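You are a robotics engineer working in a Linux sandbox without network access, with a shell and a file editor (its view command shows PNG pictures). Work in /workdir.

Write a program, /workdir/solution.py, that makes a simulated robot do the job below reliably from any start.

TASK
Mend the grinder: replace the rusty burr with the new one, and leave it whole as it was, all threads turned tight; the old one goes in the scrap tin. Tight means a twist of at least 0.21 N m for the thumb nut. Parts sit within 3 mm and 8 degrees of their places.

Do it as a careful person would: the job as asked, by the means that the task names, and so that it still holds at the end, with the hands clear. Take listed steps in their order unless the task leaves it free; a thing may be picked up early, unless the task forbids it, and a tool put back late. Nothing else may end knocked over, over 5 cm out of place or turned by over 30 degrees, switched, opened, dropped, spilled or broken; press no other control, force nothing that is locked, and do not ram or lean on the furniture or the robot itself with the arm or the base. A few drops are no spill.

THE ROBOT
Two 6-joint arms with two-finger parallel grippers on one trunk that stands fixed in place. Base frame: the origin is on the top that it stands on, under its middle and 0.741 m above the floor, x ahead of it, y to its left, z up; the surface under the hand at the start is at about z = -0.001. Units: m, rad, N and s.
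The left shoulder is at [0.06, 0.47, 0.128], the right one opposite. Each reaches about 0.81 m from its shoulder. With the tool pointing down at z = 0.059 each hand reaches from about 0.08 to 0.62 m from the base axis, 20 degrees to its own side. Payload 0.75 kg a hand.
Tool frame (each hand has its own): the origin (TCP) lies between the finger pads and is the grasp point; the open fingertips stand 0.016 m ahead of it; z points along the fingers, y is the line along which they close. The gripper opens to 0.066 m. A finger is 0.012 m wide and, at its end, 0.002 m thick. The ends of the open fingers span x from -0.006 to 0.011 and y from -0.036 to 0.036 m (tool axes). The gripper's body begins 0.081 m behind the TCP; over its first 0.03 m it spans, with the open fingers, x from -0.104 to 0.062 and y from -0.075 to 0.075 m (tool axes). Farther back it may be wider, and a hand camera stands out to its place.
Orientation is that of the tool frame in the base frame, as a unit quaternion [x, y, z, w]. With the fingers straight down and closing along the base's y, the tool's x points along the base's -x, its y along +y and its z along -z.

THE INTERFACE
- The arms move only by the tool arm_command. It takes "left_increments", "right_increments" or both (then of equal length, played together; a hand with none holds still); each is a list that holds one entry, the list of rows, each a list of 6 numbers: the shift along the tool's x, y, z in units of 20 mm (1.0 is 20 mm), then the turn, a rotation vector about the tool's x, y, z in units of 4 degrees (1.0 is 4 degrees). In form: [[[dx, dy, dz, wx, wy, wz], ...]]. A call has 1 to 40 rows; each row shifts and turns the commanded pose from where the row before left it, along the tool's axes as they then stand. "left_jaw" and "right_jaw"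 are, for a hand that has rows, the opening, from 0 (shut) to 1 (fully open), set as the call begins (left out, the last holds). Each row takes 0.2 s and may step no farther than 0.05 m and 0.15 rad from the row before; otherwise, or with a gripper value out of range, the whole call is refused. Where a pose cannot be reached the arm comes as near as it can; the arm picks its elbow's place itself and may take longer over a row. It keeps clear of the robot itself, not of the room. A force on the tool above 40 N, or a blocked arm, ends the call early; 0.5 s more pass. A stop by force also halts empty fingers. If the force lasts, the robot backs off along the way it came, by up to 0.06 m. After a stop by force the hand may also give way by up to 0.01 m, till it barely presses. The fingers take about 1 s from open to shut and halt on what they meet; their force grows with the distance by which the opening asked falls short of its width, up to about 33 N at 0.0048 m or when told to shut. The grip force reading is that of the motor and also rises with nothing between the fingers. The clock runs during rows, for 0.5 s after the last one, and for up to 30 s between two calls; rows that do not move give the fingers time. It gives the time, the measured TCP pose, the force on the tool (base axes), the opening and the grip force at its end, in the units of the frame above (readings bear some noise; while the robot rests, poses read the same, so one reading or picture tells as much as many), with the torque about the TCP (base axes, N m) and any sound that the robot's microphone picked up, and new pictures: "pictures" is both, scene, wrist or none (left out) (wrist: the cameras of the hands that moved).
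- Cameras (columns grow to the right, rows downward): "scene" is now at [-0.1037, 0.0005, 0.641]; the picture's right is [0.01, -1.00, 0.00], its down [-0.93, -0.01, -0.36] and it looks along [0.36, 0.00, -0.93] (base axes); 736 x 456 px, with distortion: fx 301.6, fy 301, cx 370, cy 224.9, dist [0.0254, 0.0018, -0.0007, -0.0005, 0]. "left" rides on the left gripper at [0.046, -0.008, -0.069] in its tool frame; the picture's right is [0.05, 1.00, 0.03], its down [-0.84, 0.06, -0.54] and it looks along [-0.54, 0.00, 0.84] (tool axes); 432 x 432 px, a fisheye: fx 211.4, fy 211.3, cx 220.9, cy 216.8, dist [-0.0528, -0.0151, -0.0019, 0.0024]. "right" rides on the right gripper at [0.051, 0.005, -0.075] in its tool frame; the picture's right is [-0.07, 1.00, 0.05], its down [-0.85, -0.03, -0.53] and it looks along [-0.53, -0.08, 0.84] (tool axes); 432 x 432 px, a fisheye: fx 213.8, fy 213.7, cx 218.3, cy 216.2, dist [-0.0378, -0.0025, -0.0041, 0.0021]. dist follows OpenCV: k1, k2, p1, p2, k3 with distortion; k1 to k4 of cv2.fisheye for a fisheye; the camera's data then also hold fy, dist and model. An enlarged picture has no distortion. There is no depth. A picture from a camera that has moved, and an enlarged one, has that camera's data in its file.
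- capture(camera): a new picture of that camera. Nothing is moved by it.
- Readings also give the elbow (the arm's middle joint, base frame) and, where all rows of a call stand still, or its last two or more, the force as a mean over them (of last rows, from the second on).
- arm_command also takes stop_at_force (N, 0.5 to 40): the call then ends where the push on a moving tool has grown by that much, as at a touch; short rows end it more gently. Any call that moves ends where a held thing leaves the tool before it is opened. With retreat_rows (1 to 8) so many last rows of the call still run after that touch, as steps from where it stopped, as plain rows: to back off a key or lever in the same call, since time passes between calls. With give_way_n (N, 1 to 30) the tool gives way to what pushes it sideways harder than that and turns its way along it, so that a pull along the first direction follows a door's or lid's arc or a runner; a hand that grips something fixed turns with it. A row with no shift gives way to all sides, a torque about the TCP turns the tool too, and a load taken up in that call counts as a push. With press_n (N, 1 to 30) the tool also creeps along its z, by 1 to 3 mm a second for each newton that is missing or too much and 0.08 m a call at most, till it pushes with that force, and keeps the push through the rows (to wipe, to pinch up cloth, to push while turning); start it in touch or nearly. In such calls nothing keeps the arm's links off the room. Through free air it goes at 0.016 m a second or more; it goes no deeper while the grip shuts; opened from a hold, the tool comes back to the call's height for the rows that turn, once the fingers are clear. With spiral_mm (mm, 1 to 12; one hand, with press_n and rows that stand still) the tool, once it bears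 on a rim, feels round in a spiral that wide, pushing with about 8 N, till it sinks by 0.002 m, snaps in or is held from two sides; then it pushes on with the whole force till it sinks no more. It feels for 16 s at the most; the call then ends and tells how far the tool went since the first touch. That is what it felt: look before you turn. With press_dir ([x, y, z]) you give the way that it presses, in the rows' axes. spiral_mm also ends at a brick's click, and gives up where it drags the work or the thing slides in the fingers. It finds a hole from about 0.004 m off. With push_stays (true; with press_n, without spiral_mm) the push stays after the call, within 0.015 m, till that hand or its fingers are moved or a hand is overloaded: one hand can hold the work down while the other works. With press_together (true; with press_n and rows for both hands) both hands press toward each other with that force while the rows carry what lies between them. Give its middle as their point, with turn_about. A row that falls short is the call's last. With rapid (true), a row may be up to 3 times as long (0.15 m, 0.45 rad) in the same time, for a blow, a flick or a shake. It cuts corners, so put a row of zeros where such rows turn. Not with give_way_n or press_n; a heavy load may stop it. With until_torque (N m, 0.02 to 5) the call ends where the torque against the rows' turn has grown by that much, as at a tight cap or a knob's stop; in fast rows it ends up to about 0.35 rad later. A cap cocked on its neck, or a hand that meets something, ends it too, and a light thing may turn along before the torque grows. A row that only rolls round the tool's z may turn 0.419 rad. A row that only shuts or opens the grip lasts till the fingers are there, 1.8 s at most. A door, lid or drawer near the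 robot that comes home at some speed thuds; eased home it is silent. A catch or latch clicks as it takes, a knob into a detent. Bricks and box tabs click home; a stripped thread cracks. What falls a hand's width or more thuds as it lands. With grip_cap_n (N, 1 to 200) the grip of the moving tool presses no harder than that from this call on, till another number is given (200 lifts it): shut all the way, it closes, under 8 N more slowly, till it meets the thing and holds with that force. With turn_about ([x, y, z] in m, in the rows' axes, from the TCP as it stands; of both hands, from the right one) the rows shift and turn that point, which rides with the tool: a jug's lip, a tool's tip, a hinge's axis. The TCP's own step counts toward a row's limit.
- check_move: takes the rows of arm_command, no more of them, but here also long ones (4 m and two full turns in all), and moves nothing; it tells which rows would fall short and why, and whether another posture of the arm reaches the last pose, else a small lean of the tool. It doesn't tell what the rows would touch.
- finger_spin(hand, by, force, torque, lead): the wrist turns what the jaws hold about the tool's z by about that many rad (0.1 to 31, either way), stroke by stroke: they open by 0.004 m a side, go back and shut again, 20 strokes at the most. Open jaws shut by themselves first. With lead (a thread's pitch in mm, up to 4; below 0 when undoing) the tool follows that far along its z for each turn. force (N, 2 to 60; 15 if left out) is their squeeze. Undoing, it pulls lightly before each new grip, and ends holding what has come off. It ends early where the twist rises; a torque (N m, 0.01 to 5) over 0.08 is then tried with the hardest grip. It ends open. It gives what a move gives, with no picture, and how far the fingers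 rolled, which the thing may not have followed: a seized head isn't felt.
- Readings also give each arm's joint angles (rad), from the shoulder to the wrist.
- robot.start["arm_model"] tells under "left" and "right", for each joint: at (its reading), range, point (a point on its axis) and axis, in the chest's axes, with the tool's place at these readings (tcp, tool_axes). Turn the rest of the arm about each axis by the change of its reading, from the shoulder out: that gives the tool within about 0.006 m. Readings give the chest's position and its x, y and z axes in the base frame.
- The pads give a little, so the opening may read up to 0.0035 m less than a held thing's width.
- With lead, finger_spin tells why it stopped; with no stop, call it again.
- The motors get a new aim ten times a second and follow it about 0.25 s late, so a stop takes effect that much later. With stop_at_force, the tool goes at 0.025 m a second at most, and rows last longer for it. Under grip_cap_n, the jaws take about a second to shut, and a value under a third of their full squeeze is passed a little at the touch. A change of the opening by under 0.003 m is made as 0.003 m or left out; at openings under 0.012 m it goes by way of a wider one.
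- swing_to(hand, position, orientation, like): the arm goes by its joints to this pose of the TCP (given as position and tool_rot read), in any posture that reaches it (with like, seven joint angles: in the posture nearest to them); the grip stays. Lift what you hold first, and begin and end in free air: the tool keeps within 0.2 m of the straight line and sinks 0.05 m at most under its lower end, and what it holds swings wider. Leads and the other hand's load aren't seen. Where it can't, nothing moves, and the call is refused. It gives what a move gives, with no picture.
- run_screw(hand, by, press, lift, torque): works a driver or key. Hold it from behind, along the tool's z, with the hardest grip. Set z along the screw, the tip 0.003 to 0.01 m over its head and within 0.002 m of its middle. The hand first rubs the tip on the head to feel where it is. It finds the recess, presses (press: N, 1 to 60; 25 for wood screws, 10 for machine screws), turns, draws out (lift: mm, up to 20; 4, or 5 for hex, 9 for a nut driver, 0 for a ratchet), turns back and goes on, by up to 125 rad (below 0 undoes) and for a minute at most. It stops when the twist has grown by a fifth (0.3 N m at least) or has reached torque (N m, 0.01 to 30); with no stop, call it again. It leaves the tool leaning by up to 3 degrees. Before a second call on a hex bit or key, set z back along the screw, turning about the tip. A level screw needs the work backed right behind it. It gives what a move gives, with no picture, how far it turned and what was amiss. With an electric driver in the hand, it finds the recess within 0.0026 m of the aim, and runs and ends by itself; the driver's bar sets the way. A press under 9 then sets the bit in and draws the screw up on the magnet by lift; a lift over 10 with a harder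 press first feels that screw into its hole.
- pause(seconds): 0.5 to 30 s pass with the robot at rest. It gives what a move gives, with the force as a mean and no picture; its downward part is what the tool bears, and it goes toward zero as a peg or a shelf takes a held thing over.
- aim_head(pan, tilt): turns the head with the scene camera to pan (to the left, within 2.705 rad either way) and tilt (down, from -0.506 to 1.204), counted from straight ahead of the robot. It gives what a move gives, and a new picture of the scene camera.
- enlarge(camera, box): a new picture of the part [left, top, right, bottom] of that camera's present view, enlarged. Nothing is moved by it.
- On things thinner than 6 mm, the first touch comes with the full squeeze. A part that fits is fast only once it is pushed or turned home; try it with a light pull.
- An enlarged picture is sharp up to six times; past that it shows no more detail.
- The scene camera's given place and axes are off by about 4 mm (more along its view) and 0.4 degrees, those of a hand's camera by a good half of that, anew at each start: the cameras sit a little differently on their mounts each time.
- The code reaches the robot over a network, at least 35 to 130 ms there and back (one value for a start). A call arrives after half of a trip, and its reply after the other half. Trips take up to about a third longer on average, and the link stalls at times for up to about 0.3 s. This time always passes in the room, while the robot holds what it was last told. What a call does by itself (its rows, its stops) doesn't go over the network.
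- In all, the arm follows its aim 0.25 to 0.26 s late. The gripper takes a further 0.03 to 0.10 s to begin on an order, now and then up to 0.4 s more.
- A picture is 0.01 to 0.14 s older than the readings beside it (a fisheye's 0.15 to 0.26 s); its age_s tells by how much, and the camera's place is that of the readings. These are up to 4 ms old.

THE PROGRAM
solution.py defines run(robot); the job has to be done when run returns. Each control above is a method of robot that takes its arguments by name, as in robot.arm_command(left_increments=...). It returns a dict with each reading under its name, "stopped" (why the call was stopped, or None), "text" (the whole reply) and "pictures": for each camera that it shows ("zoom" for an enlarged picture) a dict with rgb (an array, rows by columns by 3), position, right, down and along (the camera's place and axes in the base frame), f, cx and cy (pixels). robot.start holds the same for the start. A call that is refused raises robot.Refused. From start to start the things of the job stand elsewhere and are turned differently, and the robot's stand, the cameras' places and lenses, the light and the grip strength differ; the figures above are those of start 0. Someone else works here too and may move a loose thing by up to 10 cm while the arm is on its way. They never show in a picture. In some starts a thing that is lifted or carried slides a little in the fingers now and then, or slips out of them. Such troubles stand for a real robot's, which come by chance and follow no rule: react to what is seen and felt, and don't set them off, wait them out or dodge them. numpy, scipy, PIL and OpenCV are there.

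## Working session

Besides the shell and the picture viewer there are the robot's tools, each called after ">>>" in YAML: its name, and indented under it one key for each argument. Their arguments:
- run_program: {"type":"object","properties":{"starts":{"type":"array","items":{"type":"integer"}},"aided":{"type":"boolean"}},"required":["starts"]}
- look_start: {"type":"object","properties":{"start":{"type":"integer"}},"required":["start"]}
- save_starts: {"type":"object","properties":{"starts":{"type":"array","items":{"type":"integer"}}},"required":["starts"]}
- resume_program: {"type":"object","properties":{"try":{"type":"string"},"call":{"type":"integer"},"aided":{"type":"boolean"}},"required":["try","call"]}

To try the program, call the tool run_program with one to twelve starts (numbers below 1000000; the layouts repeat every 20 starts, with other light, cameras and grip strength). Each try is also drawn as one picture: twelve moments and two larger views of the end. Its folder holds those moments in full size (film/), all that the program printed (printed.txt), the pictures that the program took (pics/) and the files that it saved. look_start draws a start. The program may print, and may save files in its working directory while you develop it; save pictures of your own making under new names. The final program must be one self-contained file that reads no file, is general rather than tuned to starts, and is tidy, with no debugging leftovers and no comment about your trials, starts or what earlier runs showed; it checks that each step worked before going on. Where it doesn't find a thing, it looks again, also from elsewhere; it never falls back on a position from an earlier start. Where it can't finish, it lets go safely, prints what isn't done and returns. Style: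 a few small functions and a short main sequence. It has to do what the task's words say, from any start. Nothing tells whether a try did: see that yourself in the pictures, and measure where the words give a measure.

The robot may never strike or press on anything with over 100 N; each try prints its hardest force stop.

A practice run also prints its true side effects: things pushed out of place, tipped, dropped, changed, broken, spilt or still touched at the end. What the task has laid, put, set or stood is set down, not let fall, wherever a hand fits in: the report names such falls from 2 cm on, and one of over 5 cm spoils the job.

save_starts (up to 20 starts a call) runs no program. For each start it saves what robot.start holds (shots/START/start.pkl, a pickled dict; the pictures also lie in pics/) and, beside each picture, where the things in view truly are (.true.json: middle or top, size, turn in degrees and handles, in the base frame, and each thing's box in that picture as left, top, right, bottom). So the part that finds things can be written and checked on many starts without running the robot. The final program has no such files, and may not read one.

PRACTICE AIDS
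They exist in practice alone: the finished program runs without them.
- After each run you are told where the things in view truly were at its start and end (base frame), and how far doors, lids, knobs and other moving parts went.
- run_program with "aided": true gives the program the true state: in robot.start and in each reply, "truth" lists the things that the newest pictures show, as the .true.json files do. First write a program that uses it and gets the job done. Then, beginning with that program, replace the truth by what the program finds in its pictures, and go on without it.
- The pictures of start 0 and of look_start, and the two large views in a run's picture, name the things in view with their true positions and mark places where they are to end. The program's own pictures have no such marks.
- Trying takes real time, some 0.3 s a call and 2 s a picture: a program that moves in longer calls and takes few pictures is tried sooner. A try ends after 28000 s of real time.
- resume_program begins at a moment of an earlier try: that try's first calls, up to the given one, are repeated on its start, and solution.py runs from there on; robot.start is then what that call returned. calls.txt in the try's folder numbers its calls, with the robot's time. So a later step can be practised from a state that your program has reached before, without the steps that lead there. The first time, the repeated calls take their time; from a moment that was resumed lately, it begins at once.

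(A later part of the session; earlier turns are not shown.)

```bash
cd /workdir; cat dev/p1.py dev/p2.py
```

```text
"""Mends the grinder: takes off nut, crank and hopper, swaps the rusty burr for the new one and builds it up again.

Every thing is found by fitting the edges of its shape to pictures. Poses are 4 x 4 matrices in the table's frame:
the robot's base frame, as the scene camera tells it.
"""
from copy import copy

import cv2
import numpy as np
from numpy.linalg import inv, norm
from scipy.linalg import block_diag
from scipy.spatial import ConvexHull
from scipy.spatial.transform import Rotation

MM, DEG = 0.001, np.pi / 180
X, Y, Z = np.eye(3)


class Trouble(Exception):
    """A step did not work."""


# ---------------------------------------------------------------- poses

def pose(position=(0, 0, 0), turn=(0, 0, 0)):
    T = np.eye(4)
    T[:3, :3], T[:3, 3] = Rotation.from_rotvec(turn).as_matrix(), position
    return T


def step(v):
    return pose(v[:3], v[3:])


def unstep(T):
    return np.r_[T[:3, 3], Rotation.from_matrix(T[:3, :3]).as_rotvec()]


def apply(T, points):
    return np.asarray(points) @ T[:3, :3].T + T[:3, 3]


def unit(v):
    return v / (norm(v, axis=-1, keepdims=True) + 1e-12)


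def across(a, b):
    """The level distance between points."""
    return norm((a - b)[..., :2], axis=-1)


def raised(T, height, up=Z):
    return pose(height * up) @ T


def tilt(T):
    return np.arccos(np.clip(T[2, 2], -1, 1))


def heading(T):
    """The turn about the vertical that is left when a pose is tipped upright."""
    return np.arctan2(T[1, 0] - T[0, 1], T[0, 0] + T[1, 1])


def turns(stride, period=360):
    return [pose(turn=angle * DEG * Z) for angle in np.arange(0, period - 0.5, stride)]


def wrap(angle, period=2 * np.pi):
    return (angle + period / 2) % period - period / 2


def spread(mm, degrees):
    """The covariance of a step with these deviations along and about its axes."""
    return np.diag(np.r_[np.broadcast_to(mm, 3) * MM, np.broadcast_to(degrees, 3) * DEG] ** 2)


def shared(frame, covariance, poses):
    """The joint covariance of the steps of poses that ride on a frame whose own step has this covariance."""
    links = [inv(T) @ frame for T in poses]
    A = np.vstack([np.block([[L[:3, :3], np.cross(L[:3, 3], L[:3, :3].T).T], [np.zeros((3, 3)), L[:3, :3]]]) for L in links])
    return A @ covariance @ A.T


# ---------------------------------------------------------------- shapes (given in mm)

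class Lathe:
    """A turned solid with a closed (radius, height) outline. The corners in `rings` show as circles, the sides in
    `limbs` as silhouettes; `lobes` makes its outermost radius wave eight times round."""

    def __init__(self, outline, rings, limbs=(), at=(0, 0, 0), turn=(0, 0, 0), lobes=0):
        self.outline, self.pose = np.array(outline) * MM, pose(np.array(at) * MM, np.radians(turn))
        self.rings, self.limbs, self.lobes = rings, limbs, lobes * MM
        corners = np.minimum(self.outline, (self.outline[:, 0].max() - self.lobes, 1))
        section = cv2.fillPoly(np.zeros((800, 300), np.uint8), [np.int32(np.round(corners * 4000)) + (0, 2)], 1)
        self.section = cv2.erode(section, np.ones((5, 5), np.uint8))

    def holds(self, points):
        p = apply(inv(self.pose), points) * 4000
        row, column = np.clip(p[..., 2] + 2.5, 0, 799), np.minimum(np.hypot(p[..., 0], p[..., 1]) + 0.5, 299)
        return self.section[row.astype(int), column.astype(int)] > 0

    def edges(self, eye):
        for r, z in self.outline[list(self.rings)]:
            a = np.linspace(0, 2 * np.pi, 64 if self.lobes else int(24 + r / MM * 1.6), endpoint=False) + [[0], [1e-3]]
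            r = r - self.lobes * np.cos(8 * a) * (r == self.outline[:, 0].max())
            points, ahead = apply(self.pose, np.stack([r * np.cos(a), r * np.sin(a), 0 * a + z], -1))
            yield points, unit(ahead - points)
        x, y, h = apply(inv(self.pose), eye)
        for i in self.limbs:
            (r0, z0), (r1, z1) = self.outline[i:i + 2]
            cosine = (r0 + (r1 - r0) * (h - z0) / (z1 - z0)) / np.hypot(x, y)
            for a in np.arctan2(y, x) + np.array([1, -1]) * np.arccos(cosine) if abs(cosine) < 0.95 else ():
                out = np.array([np.cos(a), np.sin(a), 0])
                yield line(*apply(self.pose, [r0 * out + z0 * Z, r1 * out + z1 * Z]))


class Hull:
    """The convex solid round some corners; `paths` lists the runs of corners whose sides show."""

    def __init__(self, corners, paths=(), solid=True):
        self.corners, self.paths = np.array(corners) * MM, paths
        self.faces = np.unique(ConvexHull(self.corners).equations.round(6), axis=0) if solid else np.array([[0, 0, 0, 1]])

    def holds(self, points):
        return np.all(points @ self.faces[:, :3].T + self.faces[:, 3] < -0.3 * MM, axis=-1)

    def edges(self, eye):
        return (line(*self.corners[[a, b]]) for path in self.paths for a, b in zip(path, path[1:]))


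class Tray(Hull):
    """A box of which only the silhouette shows; its corners are the ends of its sides' top edges, then of those below."""

    def edges(self, eye):
        for top, foot in zip(*self.corners.reshape(2, -1, 2, 3)):
            yield line(*(foot if np.cross(top[1] - top[0], Z) @ (eye - top[0]) > 0 else top))


def box(low, high, paths=(), solid=True):
    """Corners 0 to 3 run round its top, the first two along x; 4 to 7 lie under them."""
    (x0, y0, z0), (x1, y1, z1) = low, high
    return Hull([(x, y, z) for z in (z1, z0) for x, y in ((x0, y0), (x1, y0), (x1, y1), (x0, y1))], paths, solid)


def square(half, height):
    return box((-half, -half, height), (half, half, height), [(0, 1, 2, 3, 0)], solid=False)


def line(a, b):
    n = int(5 + norm(b - a) / (4 * MM))
    return a + np.outer((np.arange(n) + 0.5) / n, b - a), np.tile(unit(b - a), (n, 1))


def all_edges(shape, eye):
    """Points on the edges of a list of solids, and the tangents there."""
    return [np.vstack(column) for column in zip(*(edge for solid in shape for edge in solid.edges(eye)))]


# ---------------------------------------------------------------- fitting shapes to pictures

class View:
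    """A picture; `pose` is that of its camera (right, down, along), `blinds` the (shape, pose) pairs that hide things."""

    def __init__(self, picture, camera=None, blinds=()):
        self.rgb, self.blinds = np.ascontiguousarray(picture['rgb'][..., :3]), list(blinds)
        self.size = np.array(self.rgb.shape[1::-1])
        self.f = np.array([picture['f'], picture.get('fy', picture['f'])])
        self.centre = np.array([picture['cx'], picture['cy']])
        self.dist, self.fisheye = np.array(picture.get('dist', np.zeros(5)), float), picture.get('model') == 'fisheye'
        axes = Rotation.from_matrix(np.array([picture[k] for k in ('right', 'down', 'along')]).T)
        self.pose = pose(picture['position'], axes.as_rotvec()) if camera is None else camera
        self.tones = cv2.GaussianBlur(self.rgb.astype(np.float32) + 25, (0, 0), 0.8)
        self.maps = {}

    def project(self, points):
        p, k = apply(inv(self.pose), points), self.dist
        if self.fisheye:
            r = np.hypot(p[..., 0], p[..., 1])[..., None] + 1e-12
            t = np.arctan2(r, p[..., 2:])
            return self.centre + self.f * p[..., :2] / r * t * np.polyval([*k[3::-1], 1], t * t)
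        q = p[..., :2] / np.maximum(p[..., 2:], 1e-3)
        rr = np.minimum(np.sum(q * q, -1, keepdims=True), 3)
        q = q * (1 + k[0] * rr + k[1] * rr * rr + 2 * (q @ k[3:1:-1])[..., None]) + rr * k[3:1:-1]
        return self.centre + self.f * q

    def shows(self, pixels, margin=3):
        inside = np.all((pixels > margin) & (pixels < self.size - 1 - margin), axis=-1)
        return inside & (norm(pixels - self.centre, axis=-1) < self.size[0] / 2 - margin) if self.fisheye else inside

    def sample(self, image, pixels):
        pixels = pixels.astype(np.float32)
        return cv2.remap(image, pixels[..., 0], pixels[..., 1], cv2.INTER_LINEAR, borderMode=cv2.BORDER_REPLICATE)

    def outline(self, shape, T, others=()):
        """The points and tangents of a shape's edges that are in sight, in its own frame."""
        eye = self.pose[:3, 3]
        points, tangents = all_edges(shape, apply(inv(T), eye))
        placed = apply(T, points)
        seen = self.shows(self.project(placed))
        ways = unit(eye - placed)
        for blind, B in [(shape, T), *others, *self.blinds]:
            near = np.maximum(np.sum((B[:3, 3] - placed) * ways, 1, keepdims=True) - 0.06, 0)
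            depths = np.minimum(near + np.cumsum(np.linspace(MM, 3 * MM, 90)), norm(eye - placed, axis=1)[:, None])
            rays = apply(inv(B), placed[:, None] + ways[:, None] * depths[..., None])
            for solid in blind:
                seen[seen] = ~solid.holds(rays[seen]).any(1)
        return points[seen], tangents[seen]

    def edge_terms(self, points, tangents, T):
        """Their pixels, normals and the pixels' change with a small step of the pose."""
        pixels = self.project(apply(T, points))
        normals = unit(self.project(apply(T, points + 1e-5 * tangents)) - pixels)[:, ::-1] * (1, -1)
        slopes = np.stack([self.project(apply(T @ step(d), points)) - pixels for d in np.eye(6) * 1e-5], -1) / 1e-5
        return pixels, normals, slopes

    def edge_support(self, pixels, normals, slack):
        """How sure it is that an edge with that normal runs within `slack` pixels of each pixel."""
        if slack not in self.maps:
            gx, gy = (cv2.Sobel(self.tones, cv2.CV_32F, *d) / 8 / self.tones for d in ((1, 0), (0, 1)))
            xx, yy, xy = ((a * b).sum(2) for a, b in ((gx, gx), (gy, gy), (gx, gy)))
            contrast, angle = np.hypot(xx - yy, 2 * xy), np.arctan2(2 * xy, xx - yy)
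            maps = (contrast / (contrast + 0.003) * np.maximum(np.cos(angle - k * np.pi / 4), 0) ** 2 for k in range(8))
            disc = cv2.getStructuringElement(cv2.MORPH_ELLIPSE, (2 * (slack // 2) + 1,) * 2)
            self.maps[slack] = np.array([cv2.GaussianBlur(cv2.dilate(np.float32(m), disc), (0, 0), slack / 2) for m in maps])
        u, v = np.moveaxis(np.clip(pixels + 0.5, 0, self.size - 1).astype(int), -1, 0)
        return self.maps[slack][np.round(np.arctan2(normals[:, 1], normals[:, 0]) / np.pi * 8).astype(int) % 8, v, u]

    def edge_offsets(self, pixels, normals, reach):
        """How far along its normal each pixel is from the likeliest edge, and that edge's weight."""
        s = np.arange(-reach - 3, reach + 4.0)
        rays = pixels[:, None] + normals[:, None] * s[:, None]
        profile = sum(self.sample(self.tones, rays + k * normals[:, None, ::-1] * (1, -1)) for k in range(-2, 3)) / 5
        slope = (profile[:, 2:] - profile[:, :-2]) / 2
        g, contrast = norm(slope, axis=2), norm(slope / profile[:, 1:-1], axis=2)[:, 1:-1]
        before, peak, after = g[:, :-2], g[:, 1:-1], g[:, 2:]
        weight = contrast ** 2 / (contrast ** 2 + 0.04 ** 2) * ((peak >= before) & (peak > after) & (contrast > 0.015))
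        where = s[2:-2] + 0.5 * (after - before) / np.maximum(2 * peak - before - after, 1e-6)
        best = np.arange(len(g)), np.argmax(weight * np.exp(-(s[2:-2] / reach) ** 2), axis=1)
        return np.clip(where[best], -99, 99), weight[best]


def outlines(view, shapes, poses):
    bodies = list(zip(shapes, poses))
    return [view.outline(*body, bodies[:i] + bodies[i + 1:]) for i, body in enumerate(bodies)]


def joint_terms(view, edges, poses):
    pixels, normals, slopes = zip(*(view.edge_terms(*edge, T) for edge, T in zip(edges, poses)))
    slopes = block_diag(*(s.reshape(-1, 6) for s in slopes)).reshape(-1, 2, 6 * len(poses))
    return np.vstack(pixels), np.vstack(normals), slopes


def stepped(poses, steps):
    return [T @ step(d) for T, d in zip(poses, steps.reshape(-1, 6))]


def search(view, shapes, poses, prior):
    """The poses, within the covariance `prior` of those given, whose edges lie best on those of the picture."""
    rng = np.random.default_rng(0)
    pixels, normals, slopes = joint_terms(view, outlines(view, shapes, poses), poses)
    mean, cloud = np.zeros(len(prior)), prior
    for _ in range(6 if len(pixels) else 0):
        steps = rng.multivariate_normal(mean, cloud, 1200)
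        moves = np.float32(steps @ slopes.reshape(-1, len(prior)).T).reshape(len(steps), -1, 2)
        support = view.edge_support(pixels + moves, normals, int(np.clip(moves.std(0).mean() / 3 + 0.5, 2, 10)))
        elite = steps[np.argsort(0.002 * np.sum(steps @ inv(prior) * steps, 1) - support.mean(1))[:40]]
        mean, cloud = elite[:10].mean(0), 1.3 * np.cov(elite.T) + 0.02 * cloud
    return stepped(poses, mean)


def refine(view, shapes, poses, guesses, prior, least):
    """Draws the shapes' edges onto those next to them; gives their poses and, for each, the share of its edge points
    in sight (or of `least` points) that were found."""
    firmness = inv(prior)
    for reaches in ((6, 4, 3), (3, 2, 2)):
        edges = outlines(view, shapes, poses)
        counts = np.array([len(points) for points, _ in edges])
        if not counts.any():
            return guesses, np.zeros(len(shapes))
        for reach in reaches:
            pixels, normals, slopes = joint_terms(view, edges, poses)
            offset, weight = view.edge_offsets(pixels, normals, reach)
            J, d = np.einsum('ni,nij->nj', normals, slopes), np.zeros(len(prior))
            back = np.concatenate([unstep(inv(T) @ guess) for T, guess in zip(poses, guesses)])
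            for _ in range(4):
                w = weight / (1 + ((offset - J @ d) / (0.4 * reach)) ** 2) ** 2 / 4
                d = np.linalg.solve(J.T * w @ J + firmness, J.T @ (w * offset) + firmness @ back)
            poses = stepped(poses, d)
    found = (np.abs(offset - J @ d) < 1.5) * np.minimum(2 * weight, 1)
    return poses, np.bincount(np.repeat(np.arange(len(shapes)), counts), found, len(shapes)) / np.maximum(counts, least)


def fit(view, shapes, guesses, prior, least=30):
    """Fits shapes to a picture together, searching on while the first fits half well; gives their poses and shares."""
    best = guesses, np.zeros(len(shapes))
    while best[1][0] < 0.75:
        poses, shares = refine(view, shapes, search(view, shapes, best[0], prior), guesses, prior, least)
        if shares[0] < max(best[1][0] + 0.01, 0.4):
            return max(best, (poses, shares), key=lambda result: result[1].sum())
        best = poses, shares
    return best


# ---------------------------------------------------------------- the grinder's parts, each standing on z = 0

BASE = [Lathe([(0, 0), (57.6, 0), (57.6, 7.3), (42, 8), (34.1, 29), (35.6, 60), (39.7, 66), (39.7, 74.3), (35.85, 75),
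               (35.85, 83), (28.8, 83), (28.8, 75), (0, 75)], (1, 2, 7, 9, 10), (3, 4, 6, 8)),
        *(Lathe([(0, 7), (3.6, 7), (3.6, 12.2), (0, 12.2)], (2,), at=(x, y, 0)) for x in (35.4, -35.4) for y in (35.4, -35.4)),
        Lathe([(0, 0), (10.5, 0), (10.5, 35), (0, 35)], (2,), (1,), at=(0, -30, 52.5), turn=(112, 0, 0)),
        box((-4.25, -4.25, 75), (4.25, 4.25, 164), [(0, 1, 2, 3, 0), (0, 4), (1, 5), (2, 6), (3, 7)]),
        Lathe([(0, 164), (3.8, 164), (3.8, 175.3), (3.05, 176.8), (0, 176.8)], (3,), (1,))]
HOPPER = [Lathe([(22.3, 0), (26.7, 0), (26.7, 32), (45.85, 67.9), (42.3, 67.9), (22.3, 32)], (1, 3, 4, 5), (1, 2)),
          Lathe([(6.9, 54), (12.5, 54), (12.5, 78), (6.9, 78)], (2, 3), (1,)),
          *(box((x, -4.9, 62), (x + 30, 4.9, 67.3), [(0, 1), (2, 3)]) for x in (12, -42))]
CRANK = [Lathe([(5, 0), (14, 0), (14, 12), (5, 12)], (1, 2), (1,)), square(4.8, 0), square(4.8, 12),
         box((13, -7.1, 1.2), (77, 7.1, 5.7), [(0, 1), (2, 3), (4, 5), (6, 7)]),
         Lathe([(0, 6), (6.5, 6), (6.5, 16), (10.8, 20.5), (10.8, 33), (8, 36), (0, 36)], (3, 4), (3,), at=(69.9, 0, 0))]
NUT = [Lathe([(4.25, 0), (9.8, 0), (9.8, 5.5), (14.68, 5.5), (14.68, 17), (4.25, 17)], range(6), (1,), lobes=1.07)]
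BURR = [Lathe([(5, 0), (18.9, 0), (18.9, 4.5), (11, 25.6), (10.5, 25.6), (10.5, 44), (5, 44)], (1, 4, 5), (1, 2, 4)),
        square(4.84, 0), square(4.84, 44)]
TIN_SIDES = [(-57, -50), (57, -50), (65, -42), (65, 42), (57, 50), (-57, 50), (-65, 42), (-65, -42)]
TIN = [Tray([(x, y, z) for z in (26.5, 4.5) for x, y in TIN_SIDES])]

STUD_TIP, SHOULDER, LEAD, NUT_GRIP, TIGHT = 176.8 * MM, 164 * MM, 1.25 * MM / (2 * np.pi), 11, 0.21
FINGER = [(9.5, 0.1, 16.8), (-0.6, -0.1, 16), (16.3, 17.8, -20), (-13.9, 3.6, -20),
          (23, 35.5, -57), (-27, 7.2, -56), (23, 7.2, -57), (-27, 35.5, -57)]


def fingers(width):
    """The two fingers in the tool's frame."""
    return [Hull((FINGER + width / 2 / MM * Y) * (1, side, 1), [(2, 0, 1, 3)]) for side in (1, -1)]


def pinches(point, twists, leans):
    """Poses of a hand that pinches a part at this point (mm), turned against it and leaning by these degrees."""
    return [pose(np.array(point) * MM, twist * DEG * Z) @ pose(turn=-lean * DEG * Y) for twist in twists for lean in leans]


class Thing:
    """Something on the table. It looks the same after a turn by `period` degrees and may lie tipped over by one of `tips`
    (degrees about x, then y). `pose` is where it was last seen."""

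    def __init__(self, name, shape, period, tips=()):
        self.name, self.shape, self.period, self.pose = name, shape, period * DEG, None
        self.points = all_edges(shape, X)[0]
        self.middle = (self.points.min(0) + self.points.max(0)) / 2
        self.radius = norm(self.points - self.middle, axis=1).max()
        self.spins = turns(min(30, period / 2), period) if period < 360 else [np.eye(4)]
        tipped = [pose(turn=y * DEG * Y) @ pose(turn=x * DEG * X) @ pose(-self.middle) for x, y in tips]
        self.stances = [pose(-self.middle * (1, 1, 0)), *(raised(T, -self.bottom(T)) for T in tipped)]

    @property
    def centre(self):
        return apply(self.pose, self.middle)

    def bottom(self, T):
        return apply(T, self.points)[:, 2].min()

    def gap(self, other):
        return across(self.centre, other.centre) - self.radius - other.radius

    def aspects(self):
        """The ways in which it may lie on a spot that look different from afar."""
        return [turn @ stance for stance in self.stances
                for turn in turns(15, 360 if abs(stance[2, 2]) < 0.9 else self.period / DEG if self.period > 2 else 1)]


class Part(Thing):
    """A part that goes on the shaft, at the height `seat` with this `play` (mm, degrees); its hole begins `mouth` over its
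    foot. `grasps` are for fitting it, `rescues` for getting it back on its foot."""

    def __init__(self, name, shape, period, tips, seat, play, grasps, rescues, mouth=0):
        super().__init__(name, shape, period, tips)
        self.seat, self.mouth, self.play, self.grasps, self.rescues = seat * MM, mouth * MM, spread(*play), grasps, rescues

    def rolled(self, places):
        """The places, and those to which it can roll from them."""
        return [T @ roll for T in places for roll in turns(45 if self.period < 4 and abs(T[2, 2]) < 0.5 else 360)]


def make_parts():
    """The rusty and the new burr, the hopper, the crank and the thumb nut."""
    leans, all_round, flats = range(-140, 141, 7), range(0, 360, 15), range(0, 360, 45)
    by_faces = [pose(8.5 * MM * Z) @ turn @ pose(turn=side * 90 * DEG * X) for turn in turns(15) for side in (1, -1)]
    return [*(Part(name, BURR, 90, [(102, 0)], 75, (0.3, (0.5, 0.5, 4)),
                   pinches(35 * Z, all_round, range(0, 50, 10)), pinches(35 * Z, all_round, leans))
              for name in ('rusty burr', 'new burr')),
            Part('hopper', HOPPER, 180, [(74, 0)], 75, (0.5, (0.5, 0.5, 6)),
                 pinches(68 * Z, (-25, 0, 25, 155, 180, 205), range(0, 50, 10)),
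                 pinches(71 * Z, (-35, -18, 0, 18, 35, 145, 162, 180, 198, 215), range(-55, 70, 5))
                 + pinches(24 * Z, all_round, (-110, -100, -90, 90, 100, 110)), mouth=54),
            Part('crank', CRANK, 360, [(81, 5), (-81, 5)], 154, ((0.4, 0.4, 1), (1.5, 5, 4)),
                 pinches(8.5 * Z, (160, 180, 200), (0, 10, 20)), pinches((70, 0, 27), all_round, leans)),
            Part('thumb nut', NUT, 45, [(90, 0), (180, 0)], 171.5, ((0.3, 0.3, 1.5), (1, 1, 15)),
                 pinches(NUT_GRIP * Z, flats, (0, 10, 20)), pinches(9 * Z, flats, range(-127, 233, 9)) + by_faces)]
```

```bash
cd /workdir; cat dev/p3.py dev/log.py dev/lg.py dev/mk.sh; ls runs | tail -15
```

```text
# ---------------------------------------------------------------- cameras and hands

PINCH = pose((3.5 * MM, 0, 10 * MM), (np.pi + 0.0167) * Y)  # a hand's frame in the tool's: amid the pads, z to the wrist
WRIST, STANDOFF = 0.21 * Z, 0.085
UPPER_ARM, FOREARM, BARELY = 0.306, 0.3, 100
ROW_UNITS = np.repeat([20 * MM, 4 * DEG], 3)
HAND_BOXES = MM * np.array([[(-8, -33, -6), (9, 33, 6)], [(-12, -41, 6), (15, 41, 24)], [(-16, -51, 24), (23, 51, 45)],
                            [(-28, -66, 45), (30, 66, 90)], [(-62, -25, 76), (-30, 25, 90)], [(-62, -75, 90), (108, 75, 200)]])
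FINGERTIPS = MM * np.array([(0, -28, -6), (0, 28, -6)])
KNUCKLES = MM * np.array([(x, side * y, z) for x, y, z in ((-62, 25, 76), (-62, 75, 90), (108, 75, 90)) for side in (1, -1)])


def beyond(excess):
    """The cost of passing a limit by this share of its margin: no plan may do so, but what has come about may."""
    return 0 if excess < 0 else BARELY + excess if excess < 1 else np.inf


class Camera:
    def __init__(self, robot, name, picture):
        self.robot, self.name, self.lens = robot, name, View(picture)

    def rest(self):
        """Brings the camera's pose up to date and gives what always hides its view."""
        return []

    def glance(self, blinds=()):
        blinds = [*blinds, *self.rest()]
        return View(self.robot.capture(camera=self.name)['pictures'][self.name], self.lens.pose, blinds)

    def look(self, point, radius, blinds=()):
        """An enlarged picture of what lies within `radius` of a point."""
        blinds, lens = [*blinds, *self.rest()], self.lens
        half = np.clip(lens.f[0] * radius / norm(lens.pose[:3, 3] - point), 25, 130)
        middle = np.clip(lens.project(point), half, lens.size - half)
        reply = self.robot.enlarge(camera=self.name, box=[int(v) for v in (*(middle - half), *(middle + half))])
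        return View(reply['pictures']['zoom'], lens.pose, blinds)


class Hand(Camera):
    """An arm with its gripper and camera. `pose` is the reading put right by `shift` and `turn`, which pictures give;
    `grasp` is the hand's pose in the frame of the part that it holds."""

    def __init__(self, robot, name):
        super().__init__(robot, name, robot.start['pictures'][name])
        self.shoulder = np.array([0.06, 0.47 if name == 'left' else -0.47, 0.128])
        self.shift, self.turn, self.held, self.grasp = np.zeros(3), np.eye(4), None, None
        self.note(robot.start)
        self.mount = inv(self.pose) @ self.lens.pose

    @property
    def pose(self):
        return pose(self.reading[:3, 3] + self.shift) @ self.turn @ pose(-self.reading[:3, 3]) @ self.reading

    @property
    def down(self):
        """The way down, in the tool's axes."""
        return (-(self.pose @ inv(PINCH))[2, :3]).tolist()

    def as_read(self, T):
        return pose(T[:3, 3] - self.shift) @ self.turn.T @ pose(-T[:3, 3]) @ T

    def correct(self, T):
        """Takes T for the hand's true pose."""
        self.shift, self.turn[:3, :3] = T[:3, 3] - self.reading[:3, 3], T[:3, :3] @ self.reading[:3, :3].T

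    def note(self, reply):
        position, quaternion, self.force, self.torque, self.width = (
            np.array(reply[f'{self.name}_{key}']) for key in ('position', 'tool_rot', 'ft_force', 'ft_torque', 'grip_width'))
        self.reading, self.stopped = pose(position, Rotation.from_quat(quaternion).as_rotvec()) @ PINCH, reply.get('stopped')
        part = self.held
        if part:
            part.pose = self.pose @ inv(self.grasp)
            if self.width < 12.5 * MM or 'left the tool' in (self.stopped or ''):
                self.held = part.pose = None
                raise Trouble(f'the {part.name} slipped out of the fingers')

    def rest(self):
        self.note(self.robot.pause(seconds=0.5))
        self.lens.pose = self.pose @ self.mount
        return [(fingers(self.width), self.pose @ inv(PINCH))]

    def calibrate(self):
        """Finds from the fingers' outline how the camera truly sits."""
        view, tool = self.look(self.pose[:3, 3], 0.055), self.pose @ inv(PINCH)
        view.blinds = []
        (seen,), (share,) = fit(view, [fingers(self.width)], [tool], shared(view.pose, spread((2, 2, 4), 0.25), [tool]))
        if share > 0.6:
            self.mount = inv(seen @ PINCH) @ view.pose

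    def bearing(self, T):
        """The way from the shoulder to the wrist."""
        x, y, _ = apply(T, WRIST) - self.shoulder
        return np.arctan2(y, x)

    def strain(self, T):
        """How awkward a pose is for the arm."""
        T = self.as_read(T)
        arm = apply(T, WRIST) - self.shoulder
        length, out, bearing = min(norm(arm), 0.605), norm(arm[:2]), self.bearing(T)
        slope = np.arctan2(arm[2], out) - np.arccos((length ** 2 + FOREARM ** 2 - UPPER_ARM ** 2) / (2 * length * FOREARM))
        forearm = Rotation.from_euler('ZY', (bearing, -np.pi / 2 - slope))
        swivel, bend, roll = np.abs((forearm.inv() * Rotation.from_matrix(T[:3, :3])).as_euler('ZYZ'))
        roll = max(roll, abs(wrap(heading(T) - bearing)))
        flip = min(0.15 - bend * np.cos(swivel), 0.22 - bend * np.sin(swivel))  # a wrist that gets straight may turn over
        return (0.15 * roll + max(0.4 - bend, 0) + beyond(max(flip, bend - 2.12, max(swivel, roll) - 2.9) / 0.1)
                + 10 * max(length - 0.54, 0) + beyond(max(0.2 - length, length - 0.582, 0.13 - out) / 0.018))

    def play(self, rows, **options):
        for i in range(0, len(rows), 40):
            self.note(self.robot.arm_command(**{f'{self.name}_increments': [np.array(rows[i:i + 40]).tolist()]}, **options))
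            if self.stopped:
                return False
        return True

    def move(self, goal, pace=1.0, **options):
        """Moves straight by what is missing to the goal, turning the way the wrist allows; false if it was stopped."""
        start = self.pose
        headings = [self.bearing(T) + wrap(heading(T) - self.bearing(T)) for T in (start, goal)]
        shift, turn = (goal - start)[:3, 3], headings[1] - headings[0]
        tip = unstep(inv(pose(turn=turn * Z) @ start) @ goal)[3:]
        count = int(max(norm(shift) / 0.02, (abs(turn) + norm(tip)) / 0.14) / pace) + 1
        path = [self.as_read(pose(start[:3, 3] + t * shift, t * turn * Z) @ pose(-start[:3, 3]) @ start @ pose(turn=t * tip))
                @ inv(PINCH) for t in np.linspace(0, 1, count + 1)]
        return self.play([unstep(inv(a) @ b) / ROW_UNITS for a, b in zip(path, path[1:])], **options)

    def go(self, goal, pace=1.0, **options):
        """Moves through free air, making up for what the joints' friction swallows."""
        for _ in range(3):
            if not self.move(goal, pace, **options):
                break
            if norm((goal - self.pose)[:3, 3]) < 10 * MM:
                return
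        raise Trouble(f'the {self.name} arm does not get through')

    def travel(self, goal, height):
        """Goes to the goal by a way on which the hand and what it holds stay over that height."""
        height += self.grasp[2, 3] if self.held else 15 * MM
        up, over = (raised(T, max(height - T[2, 3], 0)) for T in (self.pose, goal))
        for T, pace in ((up, 0.7), (over, 1), (goal, 0.5)):
            if norm((T - self.pose)[:3, 3]) > 6 * MM or norm(T - self.pose) > 0.05:
                self.go(T, pace)

    def park(self):
        self.travel(pose(self.shoulder * Y + (0.27, 0, 0.31)), 0.21)

    def aimed(self, goal):
        """The goal, tipped a little so that the wrist can stay where it is: the big joints stick, the wrist's don't."""
        pivot = (goal @ inv(self.grasp) if self.held else goal)[:3, 3]
        slack = (apply(self.pose, WRIST) - apply(goal, WRIST)) * (1, 1, 0)
        tip = np.cross(Z, unit(slack) * min(norm(slack), 5 * MM)) / (apply(goal, WRIST) - pivot)[2]
        return pose(pivot, tip) @ pose(-pivot) @ goal

    def settle(self, goal, tolerance):
        """Creeps up to a goal nearby."""
        for _ in range(6):
            coarse = norm(apply(self.pose, WRIST)[:2] - apply(goal, WRIST)[:2]) > 4 * MM
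            target = goal if coarse else self.aimed(goal)
            miss = np.abs(target - self.pose)[:3, 3]
            if not coarse and norm(miss[:2]) < tolerance and miss[2] < 2 * MM and norm(target - self.pose) < 0.03:
                return
            self.move(target, 0.5)

    def lower(self, goal, touch=0.0, up=Z, guided=False):
        """Comes straight down to the goal, feeling for contact on the last `touch` metres; false if it is held up.
        A part that is `guided` by the shaft is not steered sideways."""
        unloaded, before = self.force @ up, np.inf
        for _ in range(70):
            left = (self.pose - goal)[:3, 3] @ up
            if left < 0.7 * MM:
                return True
            if self.force @ up > (18 if left > touch else unloaded + 7) and before - left < 1.2 * MM:
                return False
            if left > touch:
                unloaded = self.force @ up
            before, near = left, left < touch + 15 * MM
            stride = min(left, (3 if left > touch + 4 * MM else 2) * MM) if near else min(25 * MM, left - touch - 12 * MM)
            target = raised(self.pose, -stride, up) if guided else raised(goal, left - stride, up)
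            if not self.move(self.aimed(target) if near and not guided else target, 0.3):
                return False
        raise Trouble(f'the {self.name} arm does not get down')

    def feel(self):
        """Presses the held part down and lets it feel round for its hole."""
        self.play([np.zeros(6)], press_n=7, spiral_mm=3, press_dir=self.down)

    def lift(self, height, up=Z):
        """Pulls straight up; false if it is held back."""
        start = self.pose
        for goal in (raised(start, h, up) for h in np.linspace(0, height, int(height / (20 * MM)) + 3)[1:]):
            if not self.move(goal, 0.4) or self.force @ up < -20 and (goal - self.pose)[:3, 3] @ up > 12 * MM:
                return False
        return True

    def tug(self, height):
        """Pulls up lightly; true if the held part comes over that height."""
        for _ in range(8):
            if self.held.pose[2, 3] < height and self.force[2] > -14:
                self.move(raised(self.pose, 2.5 * MM))
        return self.held.pose[2, 3] >= height

    def open(self, wide=False):
        self.held = None
        self.play([np.zeros(6)], **{f'{self.name}_jaw': 1 if wide else 0.78})

    def close(self, part):
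        opening = self.width
        self.play([np.zeros(6)], **{f'{self.name}_jaw': 0})
        if not 13 * MM < self.width < (33 if opening < 60 * MM else 58) * MM:
            self.open()
            raise Trouble(f'the fingers missed the {part.name}')
        self.held, self.grasp = part, inv(part.pose) @ self.pose

    def see_held(self):
        """Measures how the part sits in the fingers; false if it cannot be made out."""
        part = self.held
        view = self.look(apply(part.pose, self.grasp[:3, 3] * (1, 1, 0) + part.middle * Z), min(part.radius + 10 * MM, 55 * MM))
        for doubt in (1, 5):
            prior = shared(self.pose, doubt * spread((3, 1, 3), (2, 6, 6)), [part.pose])
            (seen,), (share,) = fit(view, [part.shape], [part.pose], prior)
            if share > 0.58:
                part.pose, self.grasp = seen, inv(seen) @ self.pose
                return True
        return False


# ---------------------------------------------------------------- development log
import sys, time, pickle, os, traceback
from PIL import Image
np.set_printoptions(precision=3, suppress=True, linewidth=200)
_LOG = open('dev.log', 'w'); _N = [0]; _CALL = [0]; _FITS = []
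def _say(*a): print(*a, file=_LOG, flush=True)
def _fmt(T):
    v = unstep(T); R = T[:3, :3]; h = heading(T); t = unstep(pose(turn=-h * Z) @ T)[3:]
    return f'({v[0]*1e3:.1f},{v[1]*1e3:.1f},{v[2]*1e3:.1f}|h{h/DEG:.1f} t{t[0]/DEG:.1f},{t[1]/DEG:.1f})'
def _who(depth=2):
    names = []; f = sys._getframe(depth)
    while f and f.f_code.co_name != 'run':
        if not f.f_code.co_name.startswith(('<', '_')): names.append(f.f_code.co_name)
        f = f.f_back
    return '<'.join(names[:3])
_NAMES = {id(BASE): 'base', id(HOPPER): 'hopper', id(CRANK): 'crank', id(NUT): 'nut', id(BURR): 'burr', id(TIN): 'tin'}
_fit = fit
def fit(view, shapes, guesses, prior, *a):
    poses, shares = _fit(view, shapes, guesses, prior, *a); _N[0] += 1
    names = [_NAMES.get(id(s), '?') for s in shapes]
    _say(f'  FIT{_N[0]} c{view.call} {_who()}', *(f'{n} {q:.2f} {_fmt(inv(g) @ T)}' for n, q, g, T in zip(names, shares, guesses, poses)))
    _FITS.append(dict(n=_N[0], call=view.call, camera=view.pose, names=names, guesses=guesses, poses=poses, prior=prior, shares=shares, who=_who(),
                      blinds=[(_NAMES.get(id(s)) or float(s[0].corners[0, 1] * 2), T) for s, T in view.blinds]))
    return poses, shares
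_vinit = View.__init__
def _vi(self, *a, **k): _vinit(self, *a, **k); self.call = _CALL[0]
View.__init__ = _vi
_note = Hand.note
def _nt(self, reply):
    try: _note(self, reply)
    finally:
        rel = _fmt(inv(_B[0].base.pose) @ (self.held.pose if self.held else self.pose)) if _B and _B[0].base.pose is not None else ''
        _say(f'c{_CALL[0]} t{reply["t"]:.0f} {self.name[0]} {_who()} {_fmt(self.pose)} {"P" if self.held else "H"}{rel} F{np.round(self.force).astype(int)} M{self.torque[2]:.2f} w{self.width*1e3:.1f}', (reply.get('stopped') or '')[:70], *(v for k, v in reply.items() if 'sound' in k or 'heard' in k))
Hand.note = _nt
_B = []
_binit = Bench.__init__
def _bi(self, robot): _binit(self, robot); _B.append(self)
Bench.__init__ = _bi
class _Spy:
    def __init__(self, robot): self._r = robot
    def __getattr__(self, name):
        value = getattr(self._r, name)
        if name in ('start', 'Refused'): return value
        def call(**k):
            _CALL[0] += 1; r = value(**k)
            if r.get('truth'): _say('  TRUE', *(f"{t['name'][:6]}{np.round(np.array(t['centre'])*1e3).astype(int)}y{t['yaw']:.0f}t{t['tilt']}" for t in r['truth'] if 'centre' in t and t['name'] != 'leaflet'))
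            return r
        return call
_Trouble = Trouble.__init__
def _ti(self, *a): _Trouble(self, *a); _say('TROUBLE', f'c{_CALL[0]}', *a); print(f'[c{_CALL[0]}]', end=' ')
Trouble.__init__ = _ti
_run = run
def run(robot):
    t0 = time.time()
    try: _run(_Spy(robot))
    except Trouble: pass
    except Exception as e: _say(traceback.format_exc()); print('CRASH', repr(e)[:150], [f.name for f in traceback.extract_tb(e.__traceback__)][-4:])
    finally: pickle.dump(_FITS, open('fits.pkl', 'wb')); print(f'real {time.time()-t0:.0f}s cpu {time.process_time():.0f}s')
import sys,re,glob
run=sys.argv[1]; a=int(sys.argv[2]); b=int(sys.argv[3]); pat=sys.argv[4] if len(sys.argv)>4 else ''
f=glob.glob(f'/workdir/runs/{run}*/dev.log')[0]; c=0
for l in open(f):
    m=re.search(r'\bc(\d+)',l)
    if m and 'TRUE' not in l: c=int(m.group(1))
    if a<=c<=b and ('TRUE' not in l or pat=='TRUE') and (pat=='TRUE' or re.search(pat,l)):
        l=l.strip().replace('play<','').replace('fit_grinder<','')
        if l.startswith('FIT'):
            parts=re.findall(r'(\S+) (\d\.\d\d) (\([^)]*\))',l)
            l=' '.join(l.split()[:3])+' '+' '.join(f'{n} {q}'+(p if i in (0,len(parts)-1) else '') for i,(n,q,p) in enumerate(parts))
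        else: l=re.sub(r'\) [HP]\(',lambda m:m.group(0),l)
        if len(sys.argv)>5: l=re.sub(r' \([^)]*\) (?=[HP]\()',' ',l)
        print(l[:210])
#!/bin/bash
cd /workdir/dev; cat "$@" > ../solution.py
025_start4
025_start7
025_start9
026_start23
026_start26
026_start28
026_start29
026_start30
026_start31
026_start33
026_start34
026_start36
026_start38
026_start39
026_start52
```

```bash
cd /workdir; for s in 38 28 39 36; do echo "== $s"; cat runs/026_start$s/printed.txt; ls runs/026_start$s; done; grep -n -i "force" runs/026_start38/dev.log | cut -c1-220 | head
```

```text
== 38
[c300] Trouble: the thumb nut slipped out of the fingers.
[c341] Trouble: the thumb nut slipped out of the fingers.
[c691] Trouble: the hopper is not where it should be.
[c813] Trouble: the crank slipped out of the fingers.
The grinder is mended.
real 1679s cpu 157s
calls.txt
dev.log
film
film.png
fits.pkl
pics
printed.txt
solution.py
== 28
[c609] Trouble: the rusty burr is not in the scrap tin.
The grinder is mended.
real 1681s cpu 75s
calls.txt
dev.log
film
film.png
fits.pkl
pics
printed.txt
solution.py
== 39
[c75] Trouble: the thumb nut slipped out of the fingers.
[c582] Trouble: the thumb nut sits askew in the fingers.
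[c588] Trouble: the thumb nut is not where it should be.
[c688] Trouble: the thumb nut slipped out of the fingers.
The grinder is mended.
real 1476s cpu 109s
calls.txt
dev.log
film
film.png
fits.pkl
pics
printed.txt
solution.py
== 36
The grinder is mended.
real 1530s cpu 73s
calls.txt
dev.log
film
film.png
fits.pkl
pics
printed.txt
solution.py
366:c341 t428 r play<move<turn_nut (358.2,-55.4,179.3|h80.0 t0.6,-8.3) H(24.3,0.5,182.2|h166.3 t0.6,-8.3) F[6 6 5] M0.06 w0.0 stopped in row 14 (right hand): the force on the tool passed its limit
```

```bash
cd /workdir; python3 dev/lg.py 026_start38 280 352 '' s
```

```text
c280 t364 r move<tug P(1.0,1.2,173.2|h-60.5 t0.4,0.1) F[ -8  -8 -13] M-0.10 w28.0
c281 t364 r move<tug P(1.1,1.1,173.2|h-60.3 t0.4,-0.1) F[ -7  -7 -14] M-0.09 w28.0
c282 t366 r open<unscrew H(2.1,0.5,187.8|h-150.1 t0.5,-12.0) F[-2 -2 -4] M-0.09 w51.0
c283 t366 r move<lift H(1.9,0.8,205.1|h-149.5 t-0.4,-12.3) F[ -7 -10  -6] M-0.05 w51.0
c284 t367 r move<lift H(2.6,-0.1,209.9|h-150.4 t0.2,-12.3) F[ -9 -11  -6] M-0.05 w51.0
c285 t371 r move<go H(0.6,-0.6,201.5|h75.0 t0.1,-11.6) F[ -7 -13  -6] M0.07 w51.0
c286 t372 r rest<look<locate H(0.7,-0.5,201.4|h75.0 t0.1,-11.6) F[ -7 -14  -7] M0.08 w51.0
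FIT37 c287 locate<confirm base 0.88(0.3,-0.2,-0.1|h0.1 t-0.1,-0.0) burr 0.67 hopper 0.97 crank 0.79 nut 0.87(0.1,0.1,-1.0|h0.6 t-0.3,-0.2)
c288 t373 r move<lower H(-0.0,0.5,198.9|h74.9 t-0.3,-12.1) F[ -7 -15  -6] M0.07 w51.0
c289 t374 r move<lower H(-1.5,0.6,198.0|h74.9 t-0.0,-12.2) F[3 4 4] M-0.07 w51.0
c290 t375 r move<lower H(-1.2,-0.4,193.0|h75.4 t-0.5,-11.9) F[3 6 5] M-0.07 w51.0
c291 t376 r move<lower H(0.3,-1.1,187.3|h75.5 t-1.3,-11.7) F[4 8 5] M-0.02 w51.0
c292 t376 r move<lower H(0.3,-1.1,187.1|h75.5 t-1.3,-11.7) F[0 0 1] M-0.05 w51.0
c293 t377 r move<lower H(-0.2,1.1,182.9|h75.2 t-1.1,-12.3) F[ 6 10  4] M-0.02 w51.0
c294 t378 r move<settle H(-0.4,0.9,177.5|h75.5 t-0.8,-12.4) F[ 8 16  5] M-0.02 w51.0
c295 t379 r move<settle H(0.8,-1.2,182.1|h75.2 t-1.0,-12.0) F[-1 -2 -5] M0.05 w51.0
c296 t379 r move<settle H(-0.5,-0.3,185.1|h75.3 t-0.6,-12.0) F[ 6 12  3] M-0.04 w51.0
c297 t381 r close<grip_nut H(-0.0,-0.3,185.1|h75.1 t-0.5,-12.0) F[3 6 0] M-0.06 w28.0
c298 t385 r move<turn_nut P(1.3,0.5,181.9|h74.6 t0.7,-0.7) F[-10 -11  -8] M-0.05 w28.0
c299 t386 r move<lift P(0.9,0.8,190.7|h75.0 t0.6,-0.7) F[ -9 -12  -6] M-0.06 w28.8
TROUBLE c300 the thumb nut slipped out of the fingers
c300 t386 r move<lift H(1.8,0.3,204.5|h-149.9 t-1.5,-12.2) F[2 4 4] M0.01 w0.0 stopped in row 1 (right hand): the held thing left the tool; the comma
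c301 t388 r move<go H(3.5,-0.9,228.9|h-149.9 t-1.7,-12.2) F[ -9 -12  -8] M-0.06 w0.0
c302 t393 r move<go H(432.0,-112.7,308.1|h86.9 t0.8,0.6) F[-1  0 -5] M0.01 w0.0
FIT38 c304 sight<find<lay_aside nut 0.00(0.0,0.0,0.0|h0.0 t0.0,0.0)
FIT39 c304 sight<find<lay_aside nut 0.00(-0.0,0.0,0.0|h-0.0 t0.0,0.0)
FIT40 c305 sight<find<lay_aside nut 0.00(0.0,0.0,0.0|h0.0 t0.0,0.0)
FIT41 c305 sight<find<lay_aside nut 0.00(0.0,-0.0,0.0|h-0.0 t-0.0,-0.0)
FIT42 c306 sight<find<lay_aside nut 0.33(-0.7,-0.8,-2.7|h0.2 t-1.9,-3.5)
FIT43 c306 sight<find<lay_aside nut 0.24(-0.7,-0.4,-2.7|h-0.9 t-2.9,-4.0)
FIT44 c307 sight<find<lay_aside nut 0.27(-1.7,-0.2,0.2|h-3.7 t-0.2,1.3)
FIT45 c307 sight<find<lay_aside nut 0.27(-1.7,0.5,0.2|h-1.2 t-0.6,0.5)
FIT46 c308 sight<find<lay_aside nut 0.25(-4.7,1.6,0.5|h-4.1 t0.2,-0.1)
FIT47 c308 sight<find<lay_aside nut 0.24(2.7,-0.1,-0.3|h7.2 t-0.2,-0.4)
FIT48 c309 sight<find<lay_aside nut 0.00(0.0,0.0,0.0|h0.0 t0.0,0.0)
FIT49 c309 sight<find<lay_aside nut 0.00(-0.0,0.0,0.0|h-0.0 t0.0,0.0)
FIT50 c310 sight<find<lay_aside nut 0.05(-0.5,-2.6,0.1|h-1.9 t0.1,0.0)
FIT51 c310 sight<find<lay_aside nut 0.03(-1.8,-1.9,0.2|h3.6 t0.1,-0.1)
FIT52 c311 sight<find<lay_aside nut 0.09(-0.6,-0.3,-2.3|h1.5 t-0.1,-3.1)
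FIT53 c311 sight<find<lay_aside nut 0.06(-0.7,0.4,0.8|h-1.3 t0.0,-0.0)
FIT54 c312 sight<find<lay_aside nut 0.27(-1.6,-5.5,0.0|h-20.4 t0.0,0.0)
FIT55 c312 sight<find<lay_aside nut 0.33(-3.7,-3.7,-0.0|h3.5 t0.3,0.2)
FIT56 c313 sight<find<lay_aside nut 0.00(0.0,0.0,0.0|h-0.0 t0.0,-0.0)
FIT57 c313 sight<find<lay_aside nut 0.00(0.0,-0.0,0.0|h-0.0 t-0.0,0.0)
FIT58 c314 sight<find<lay_aside nut 0.79(-0.1,-0.7,0.1|h-13.4 t-1.1,-0.2)
FIT59 c314 sight<find<lay_aside nut 0.80(-0.4,-0.5,0.0|h8.8 t-0.9,0.6)
FIT60 c315 sight<find<lay_aside nut 0.74(0.7,5.8,1.1|h-13.8 t-0.1,-0.1)
FIT61 c315 sight<find<lay_aside nut 0.73(2.9,5.2,1.1|h8.2 t-0.0,-0.2)
c317 t400 r open<face_grinder H(432.3,-113.2,309.0|h86.7 t0.8,0.7) F[-1  1 -5] M0.03 w51.0
c318 t405 r move<go H(51.5,-35.0,228.1|h141.6 t-1.0,-16.4) F[-5 -7 -3] M-0.05 w51.0
c319 t406 r rest<look<locate H(51.1,-34.8,228.3|h141.9 t-1.0,-16.5) F[-4 -5 -2] M0.01 w51.0
FIT62 c320 locate<face_grinder base 0.84(0.9,-1.8,1.1|h-0.6 t-0.6,-0.1) burr 0.83 hopper 0.93 crank 0.79 nut 0.86(0.4,-0.3,1.5|h-0.8 t-1.3,-0.2)
c321 t408 r move<go H(-2.0,-0.9,205.0|h142.4 t-0.1,-13.2) F[ -6 -10  -5] M-0.03 w51.0
c322 t409 r rest<look<locate H(-2.4,-0.7,205.2|h142.4 t-0.0,-13.3) F[ -7 -10  -5] M-0.03 w51.0
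FIT63 c323 locate<confirm base 0.89(0.5,0.8,-0.7|h-0.1 t0.1,-0.1) burr 0.55 hopper 0.97 crank 0.69 nut 0.92(0.4,0.4,-0.6|h0.6 t-0.3,-0.3)
c324 t410 r move<lower H(-2.0,0.5,202.0|h142.9 t-0.1,-13.3) F[0 1 2] M-0.02 w51.0
c325 t411 r move<lower H(0.3,0.9,195.7|h143.3 t0.2,-12.5) F[2 3 3] M-0.02 w51.0
c326 t412 r move<lower H(0.4,-0.2,190.5|h143.0 t0.5,-12.3) F[3 6 4] M-0.02 w51.0
c327 t412 r move<lower H(-0.1,0.3,189.6|h143.0 t0.4,-12.5) F[2 2 3] M0.03 w51.0
c328 t413 r move<lower H(-0.3,0.2,187.2|h143.0 t0.4,-12.4) F[2 3 4] M0.03 w51.0
c329 t414 r move<lower H(0.0,0.3,185.1|h143.0 t0.4,-12.2) F[3 5 4] M0.03 w51.0
c330 t415 r move<lift H(1.2,-0.9,192.5|h142.9 t0.4,-12.0) F[ -7 -10  -4] M0.00 w51.0
c331 t416 r move<lift H(-0.1,0.0,203.9|h142.9 t0.5,-12.0) F[ -8 -11  -6] M-0.01 w51.0
c332 t418 r move<go H(1.1,1.9,202.0|h75.1 t0.2,-12.0) F[ -6 -13  -5] M0.04 w51.0
c333 t420 r rest<look<locate H(1.1,1.9,202.0|h74.8 t0.4,-12.0) F[ -5 -11  -5] M0.04 w51.0
FIT64 c334 locate<confirm base 0.89(-1.1,1.6,-0.7|h0.4 t0.5,0.2) burr 0.62 hopper 0.97 crank 0.76 nut 0.87(-0.2,0.2,-0.6|h0.2 t0.5,0.3)
c335 t421 r move<lower H(-1.6,1.3,192.7|h76.0 t-0.5,-11.7) F[ 7 11  4] M-0.03 w51.0
c336 t422 r move<lower H(-0.4,0.7,192.2|h76.9 t-1.0,-11.6) F[3 5 2] M0.02 w51.0
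c337 t423 r move<lower H(0.8,-0.0,188.0|h76.8 t-1.7,-11.5) F[ 6 11  5] M-0.04 w51.0
c338 t423 r move<lower H(-0.3,-0.3,180.0|h77.0 t-1.7,-11.5) F[ 9 16  5] M-0.04 w51.0
c339 t424 r move<settle H(-0.4,-0.5,182.8|h76.4 t-0.2,-11.8) F[ 9 15  4] M-0.01 w51.0
c340 t425 r close<grip_nut H(-0.4,-1.2,182.5|h76.6 t0.1,-11.8) F[ 6 10  0] M-0.05 w28.0
TROUBLE c341 the thumb nut slipped out of the fingers
c341 t428 r move<turn_nut H(24.3,0.5,182.2|h166.3 t0.6,-8.3) F[6 6 5] M0.06 w0.0 stopped in row 14 (right hand): the force on the tool passed its limit
c342 t430 r move<go H(23.2,-3.9,230.6|h167.0 t0.3,-8.8) F[ -8 -11  -6] M0.00 w0.0
c343 t435 r move<go H(430.6,-114.4,307.0|h86.2 t0.8,0.3) F[ 2  1 -3] M-0.03 w0.0
c344 t436 r move<go H(432.5,-116.1,313.5|h86.2 t0.5,0.1) F[-2  0 -6] M0.01 w0.0
FIT65 c346 sight<find<lay_aside nut 0.00(0.0,0.0,0.0|h0.0 t0.0,0.0)
FIT66 c346 sight<find<lay_aside nut 0.00(-0.0,0.0,0.0|h-0.0 t0.0,0.0)
FIT67 c347 sight<find<lay_aside nut 0.34(-0.7,-0.8,-2.7|h0.5 t-1.8,-3.7)
FIT68 c347 sight<find<lay_aside nut 0.24(-0.8,-0.4,-2.7|h-0.7 t-2.8,-3.7)
FIT69 c348 sight<find<lay_aside nut 0.00(0.0,0.0,0.0|h0.0 t0.0,0.0)
FIT70 c348 sight<find<lay_aside nut 0.00(0.0,-0.0,0.0|h-0.0 t-0.0,-0.0)
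FIT71 c349 sight<find<lay_aside nut 0.27(-1.7,-0.2,0.2|h-3.7 t-0.2,1.2)
FIT72 c349 sight<find<lay_aside nut 0.26(-1.7,0.4,0.2|h-3.4 t-0.2,0.3)
FIT73 c350 sight<find<lay_aside nut 0.23(-4.7,1.6,0.5|h-3.8 t0.2,-0.0)
FIT74 c350 sight<find<lay_aside nut 0.24(2.7,-0.2,-0.3|h7.3 t-0.4,-0.4)
FIT75 c351 sight<find<lay_aside nut 0.00(0.0,0.0,0.0|h0.0 t0.0,0.0)
FIT76 c351 sight<find<lay_aside nut 0.00(-0.0,0.0,0.0|h-0.0 t0.0,0.0)
FIT77 c352 sight<find<lay_aside nut 0.05(-0.4,-2.6,0.1|h-1.9 t0.1,0.0)
FIT78 c352 sight<find<lay_aside nut 0.05(0.6,-0.9,-0.1|h-2.0 t-0.0,0.0)
```

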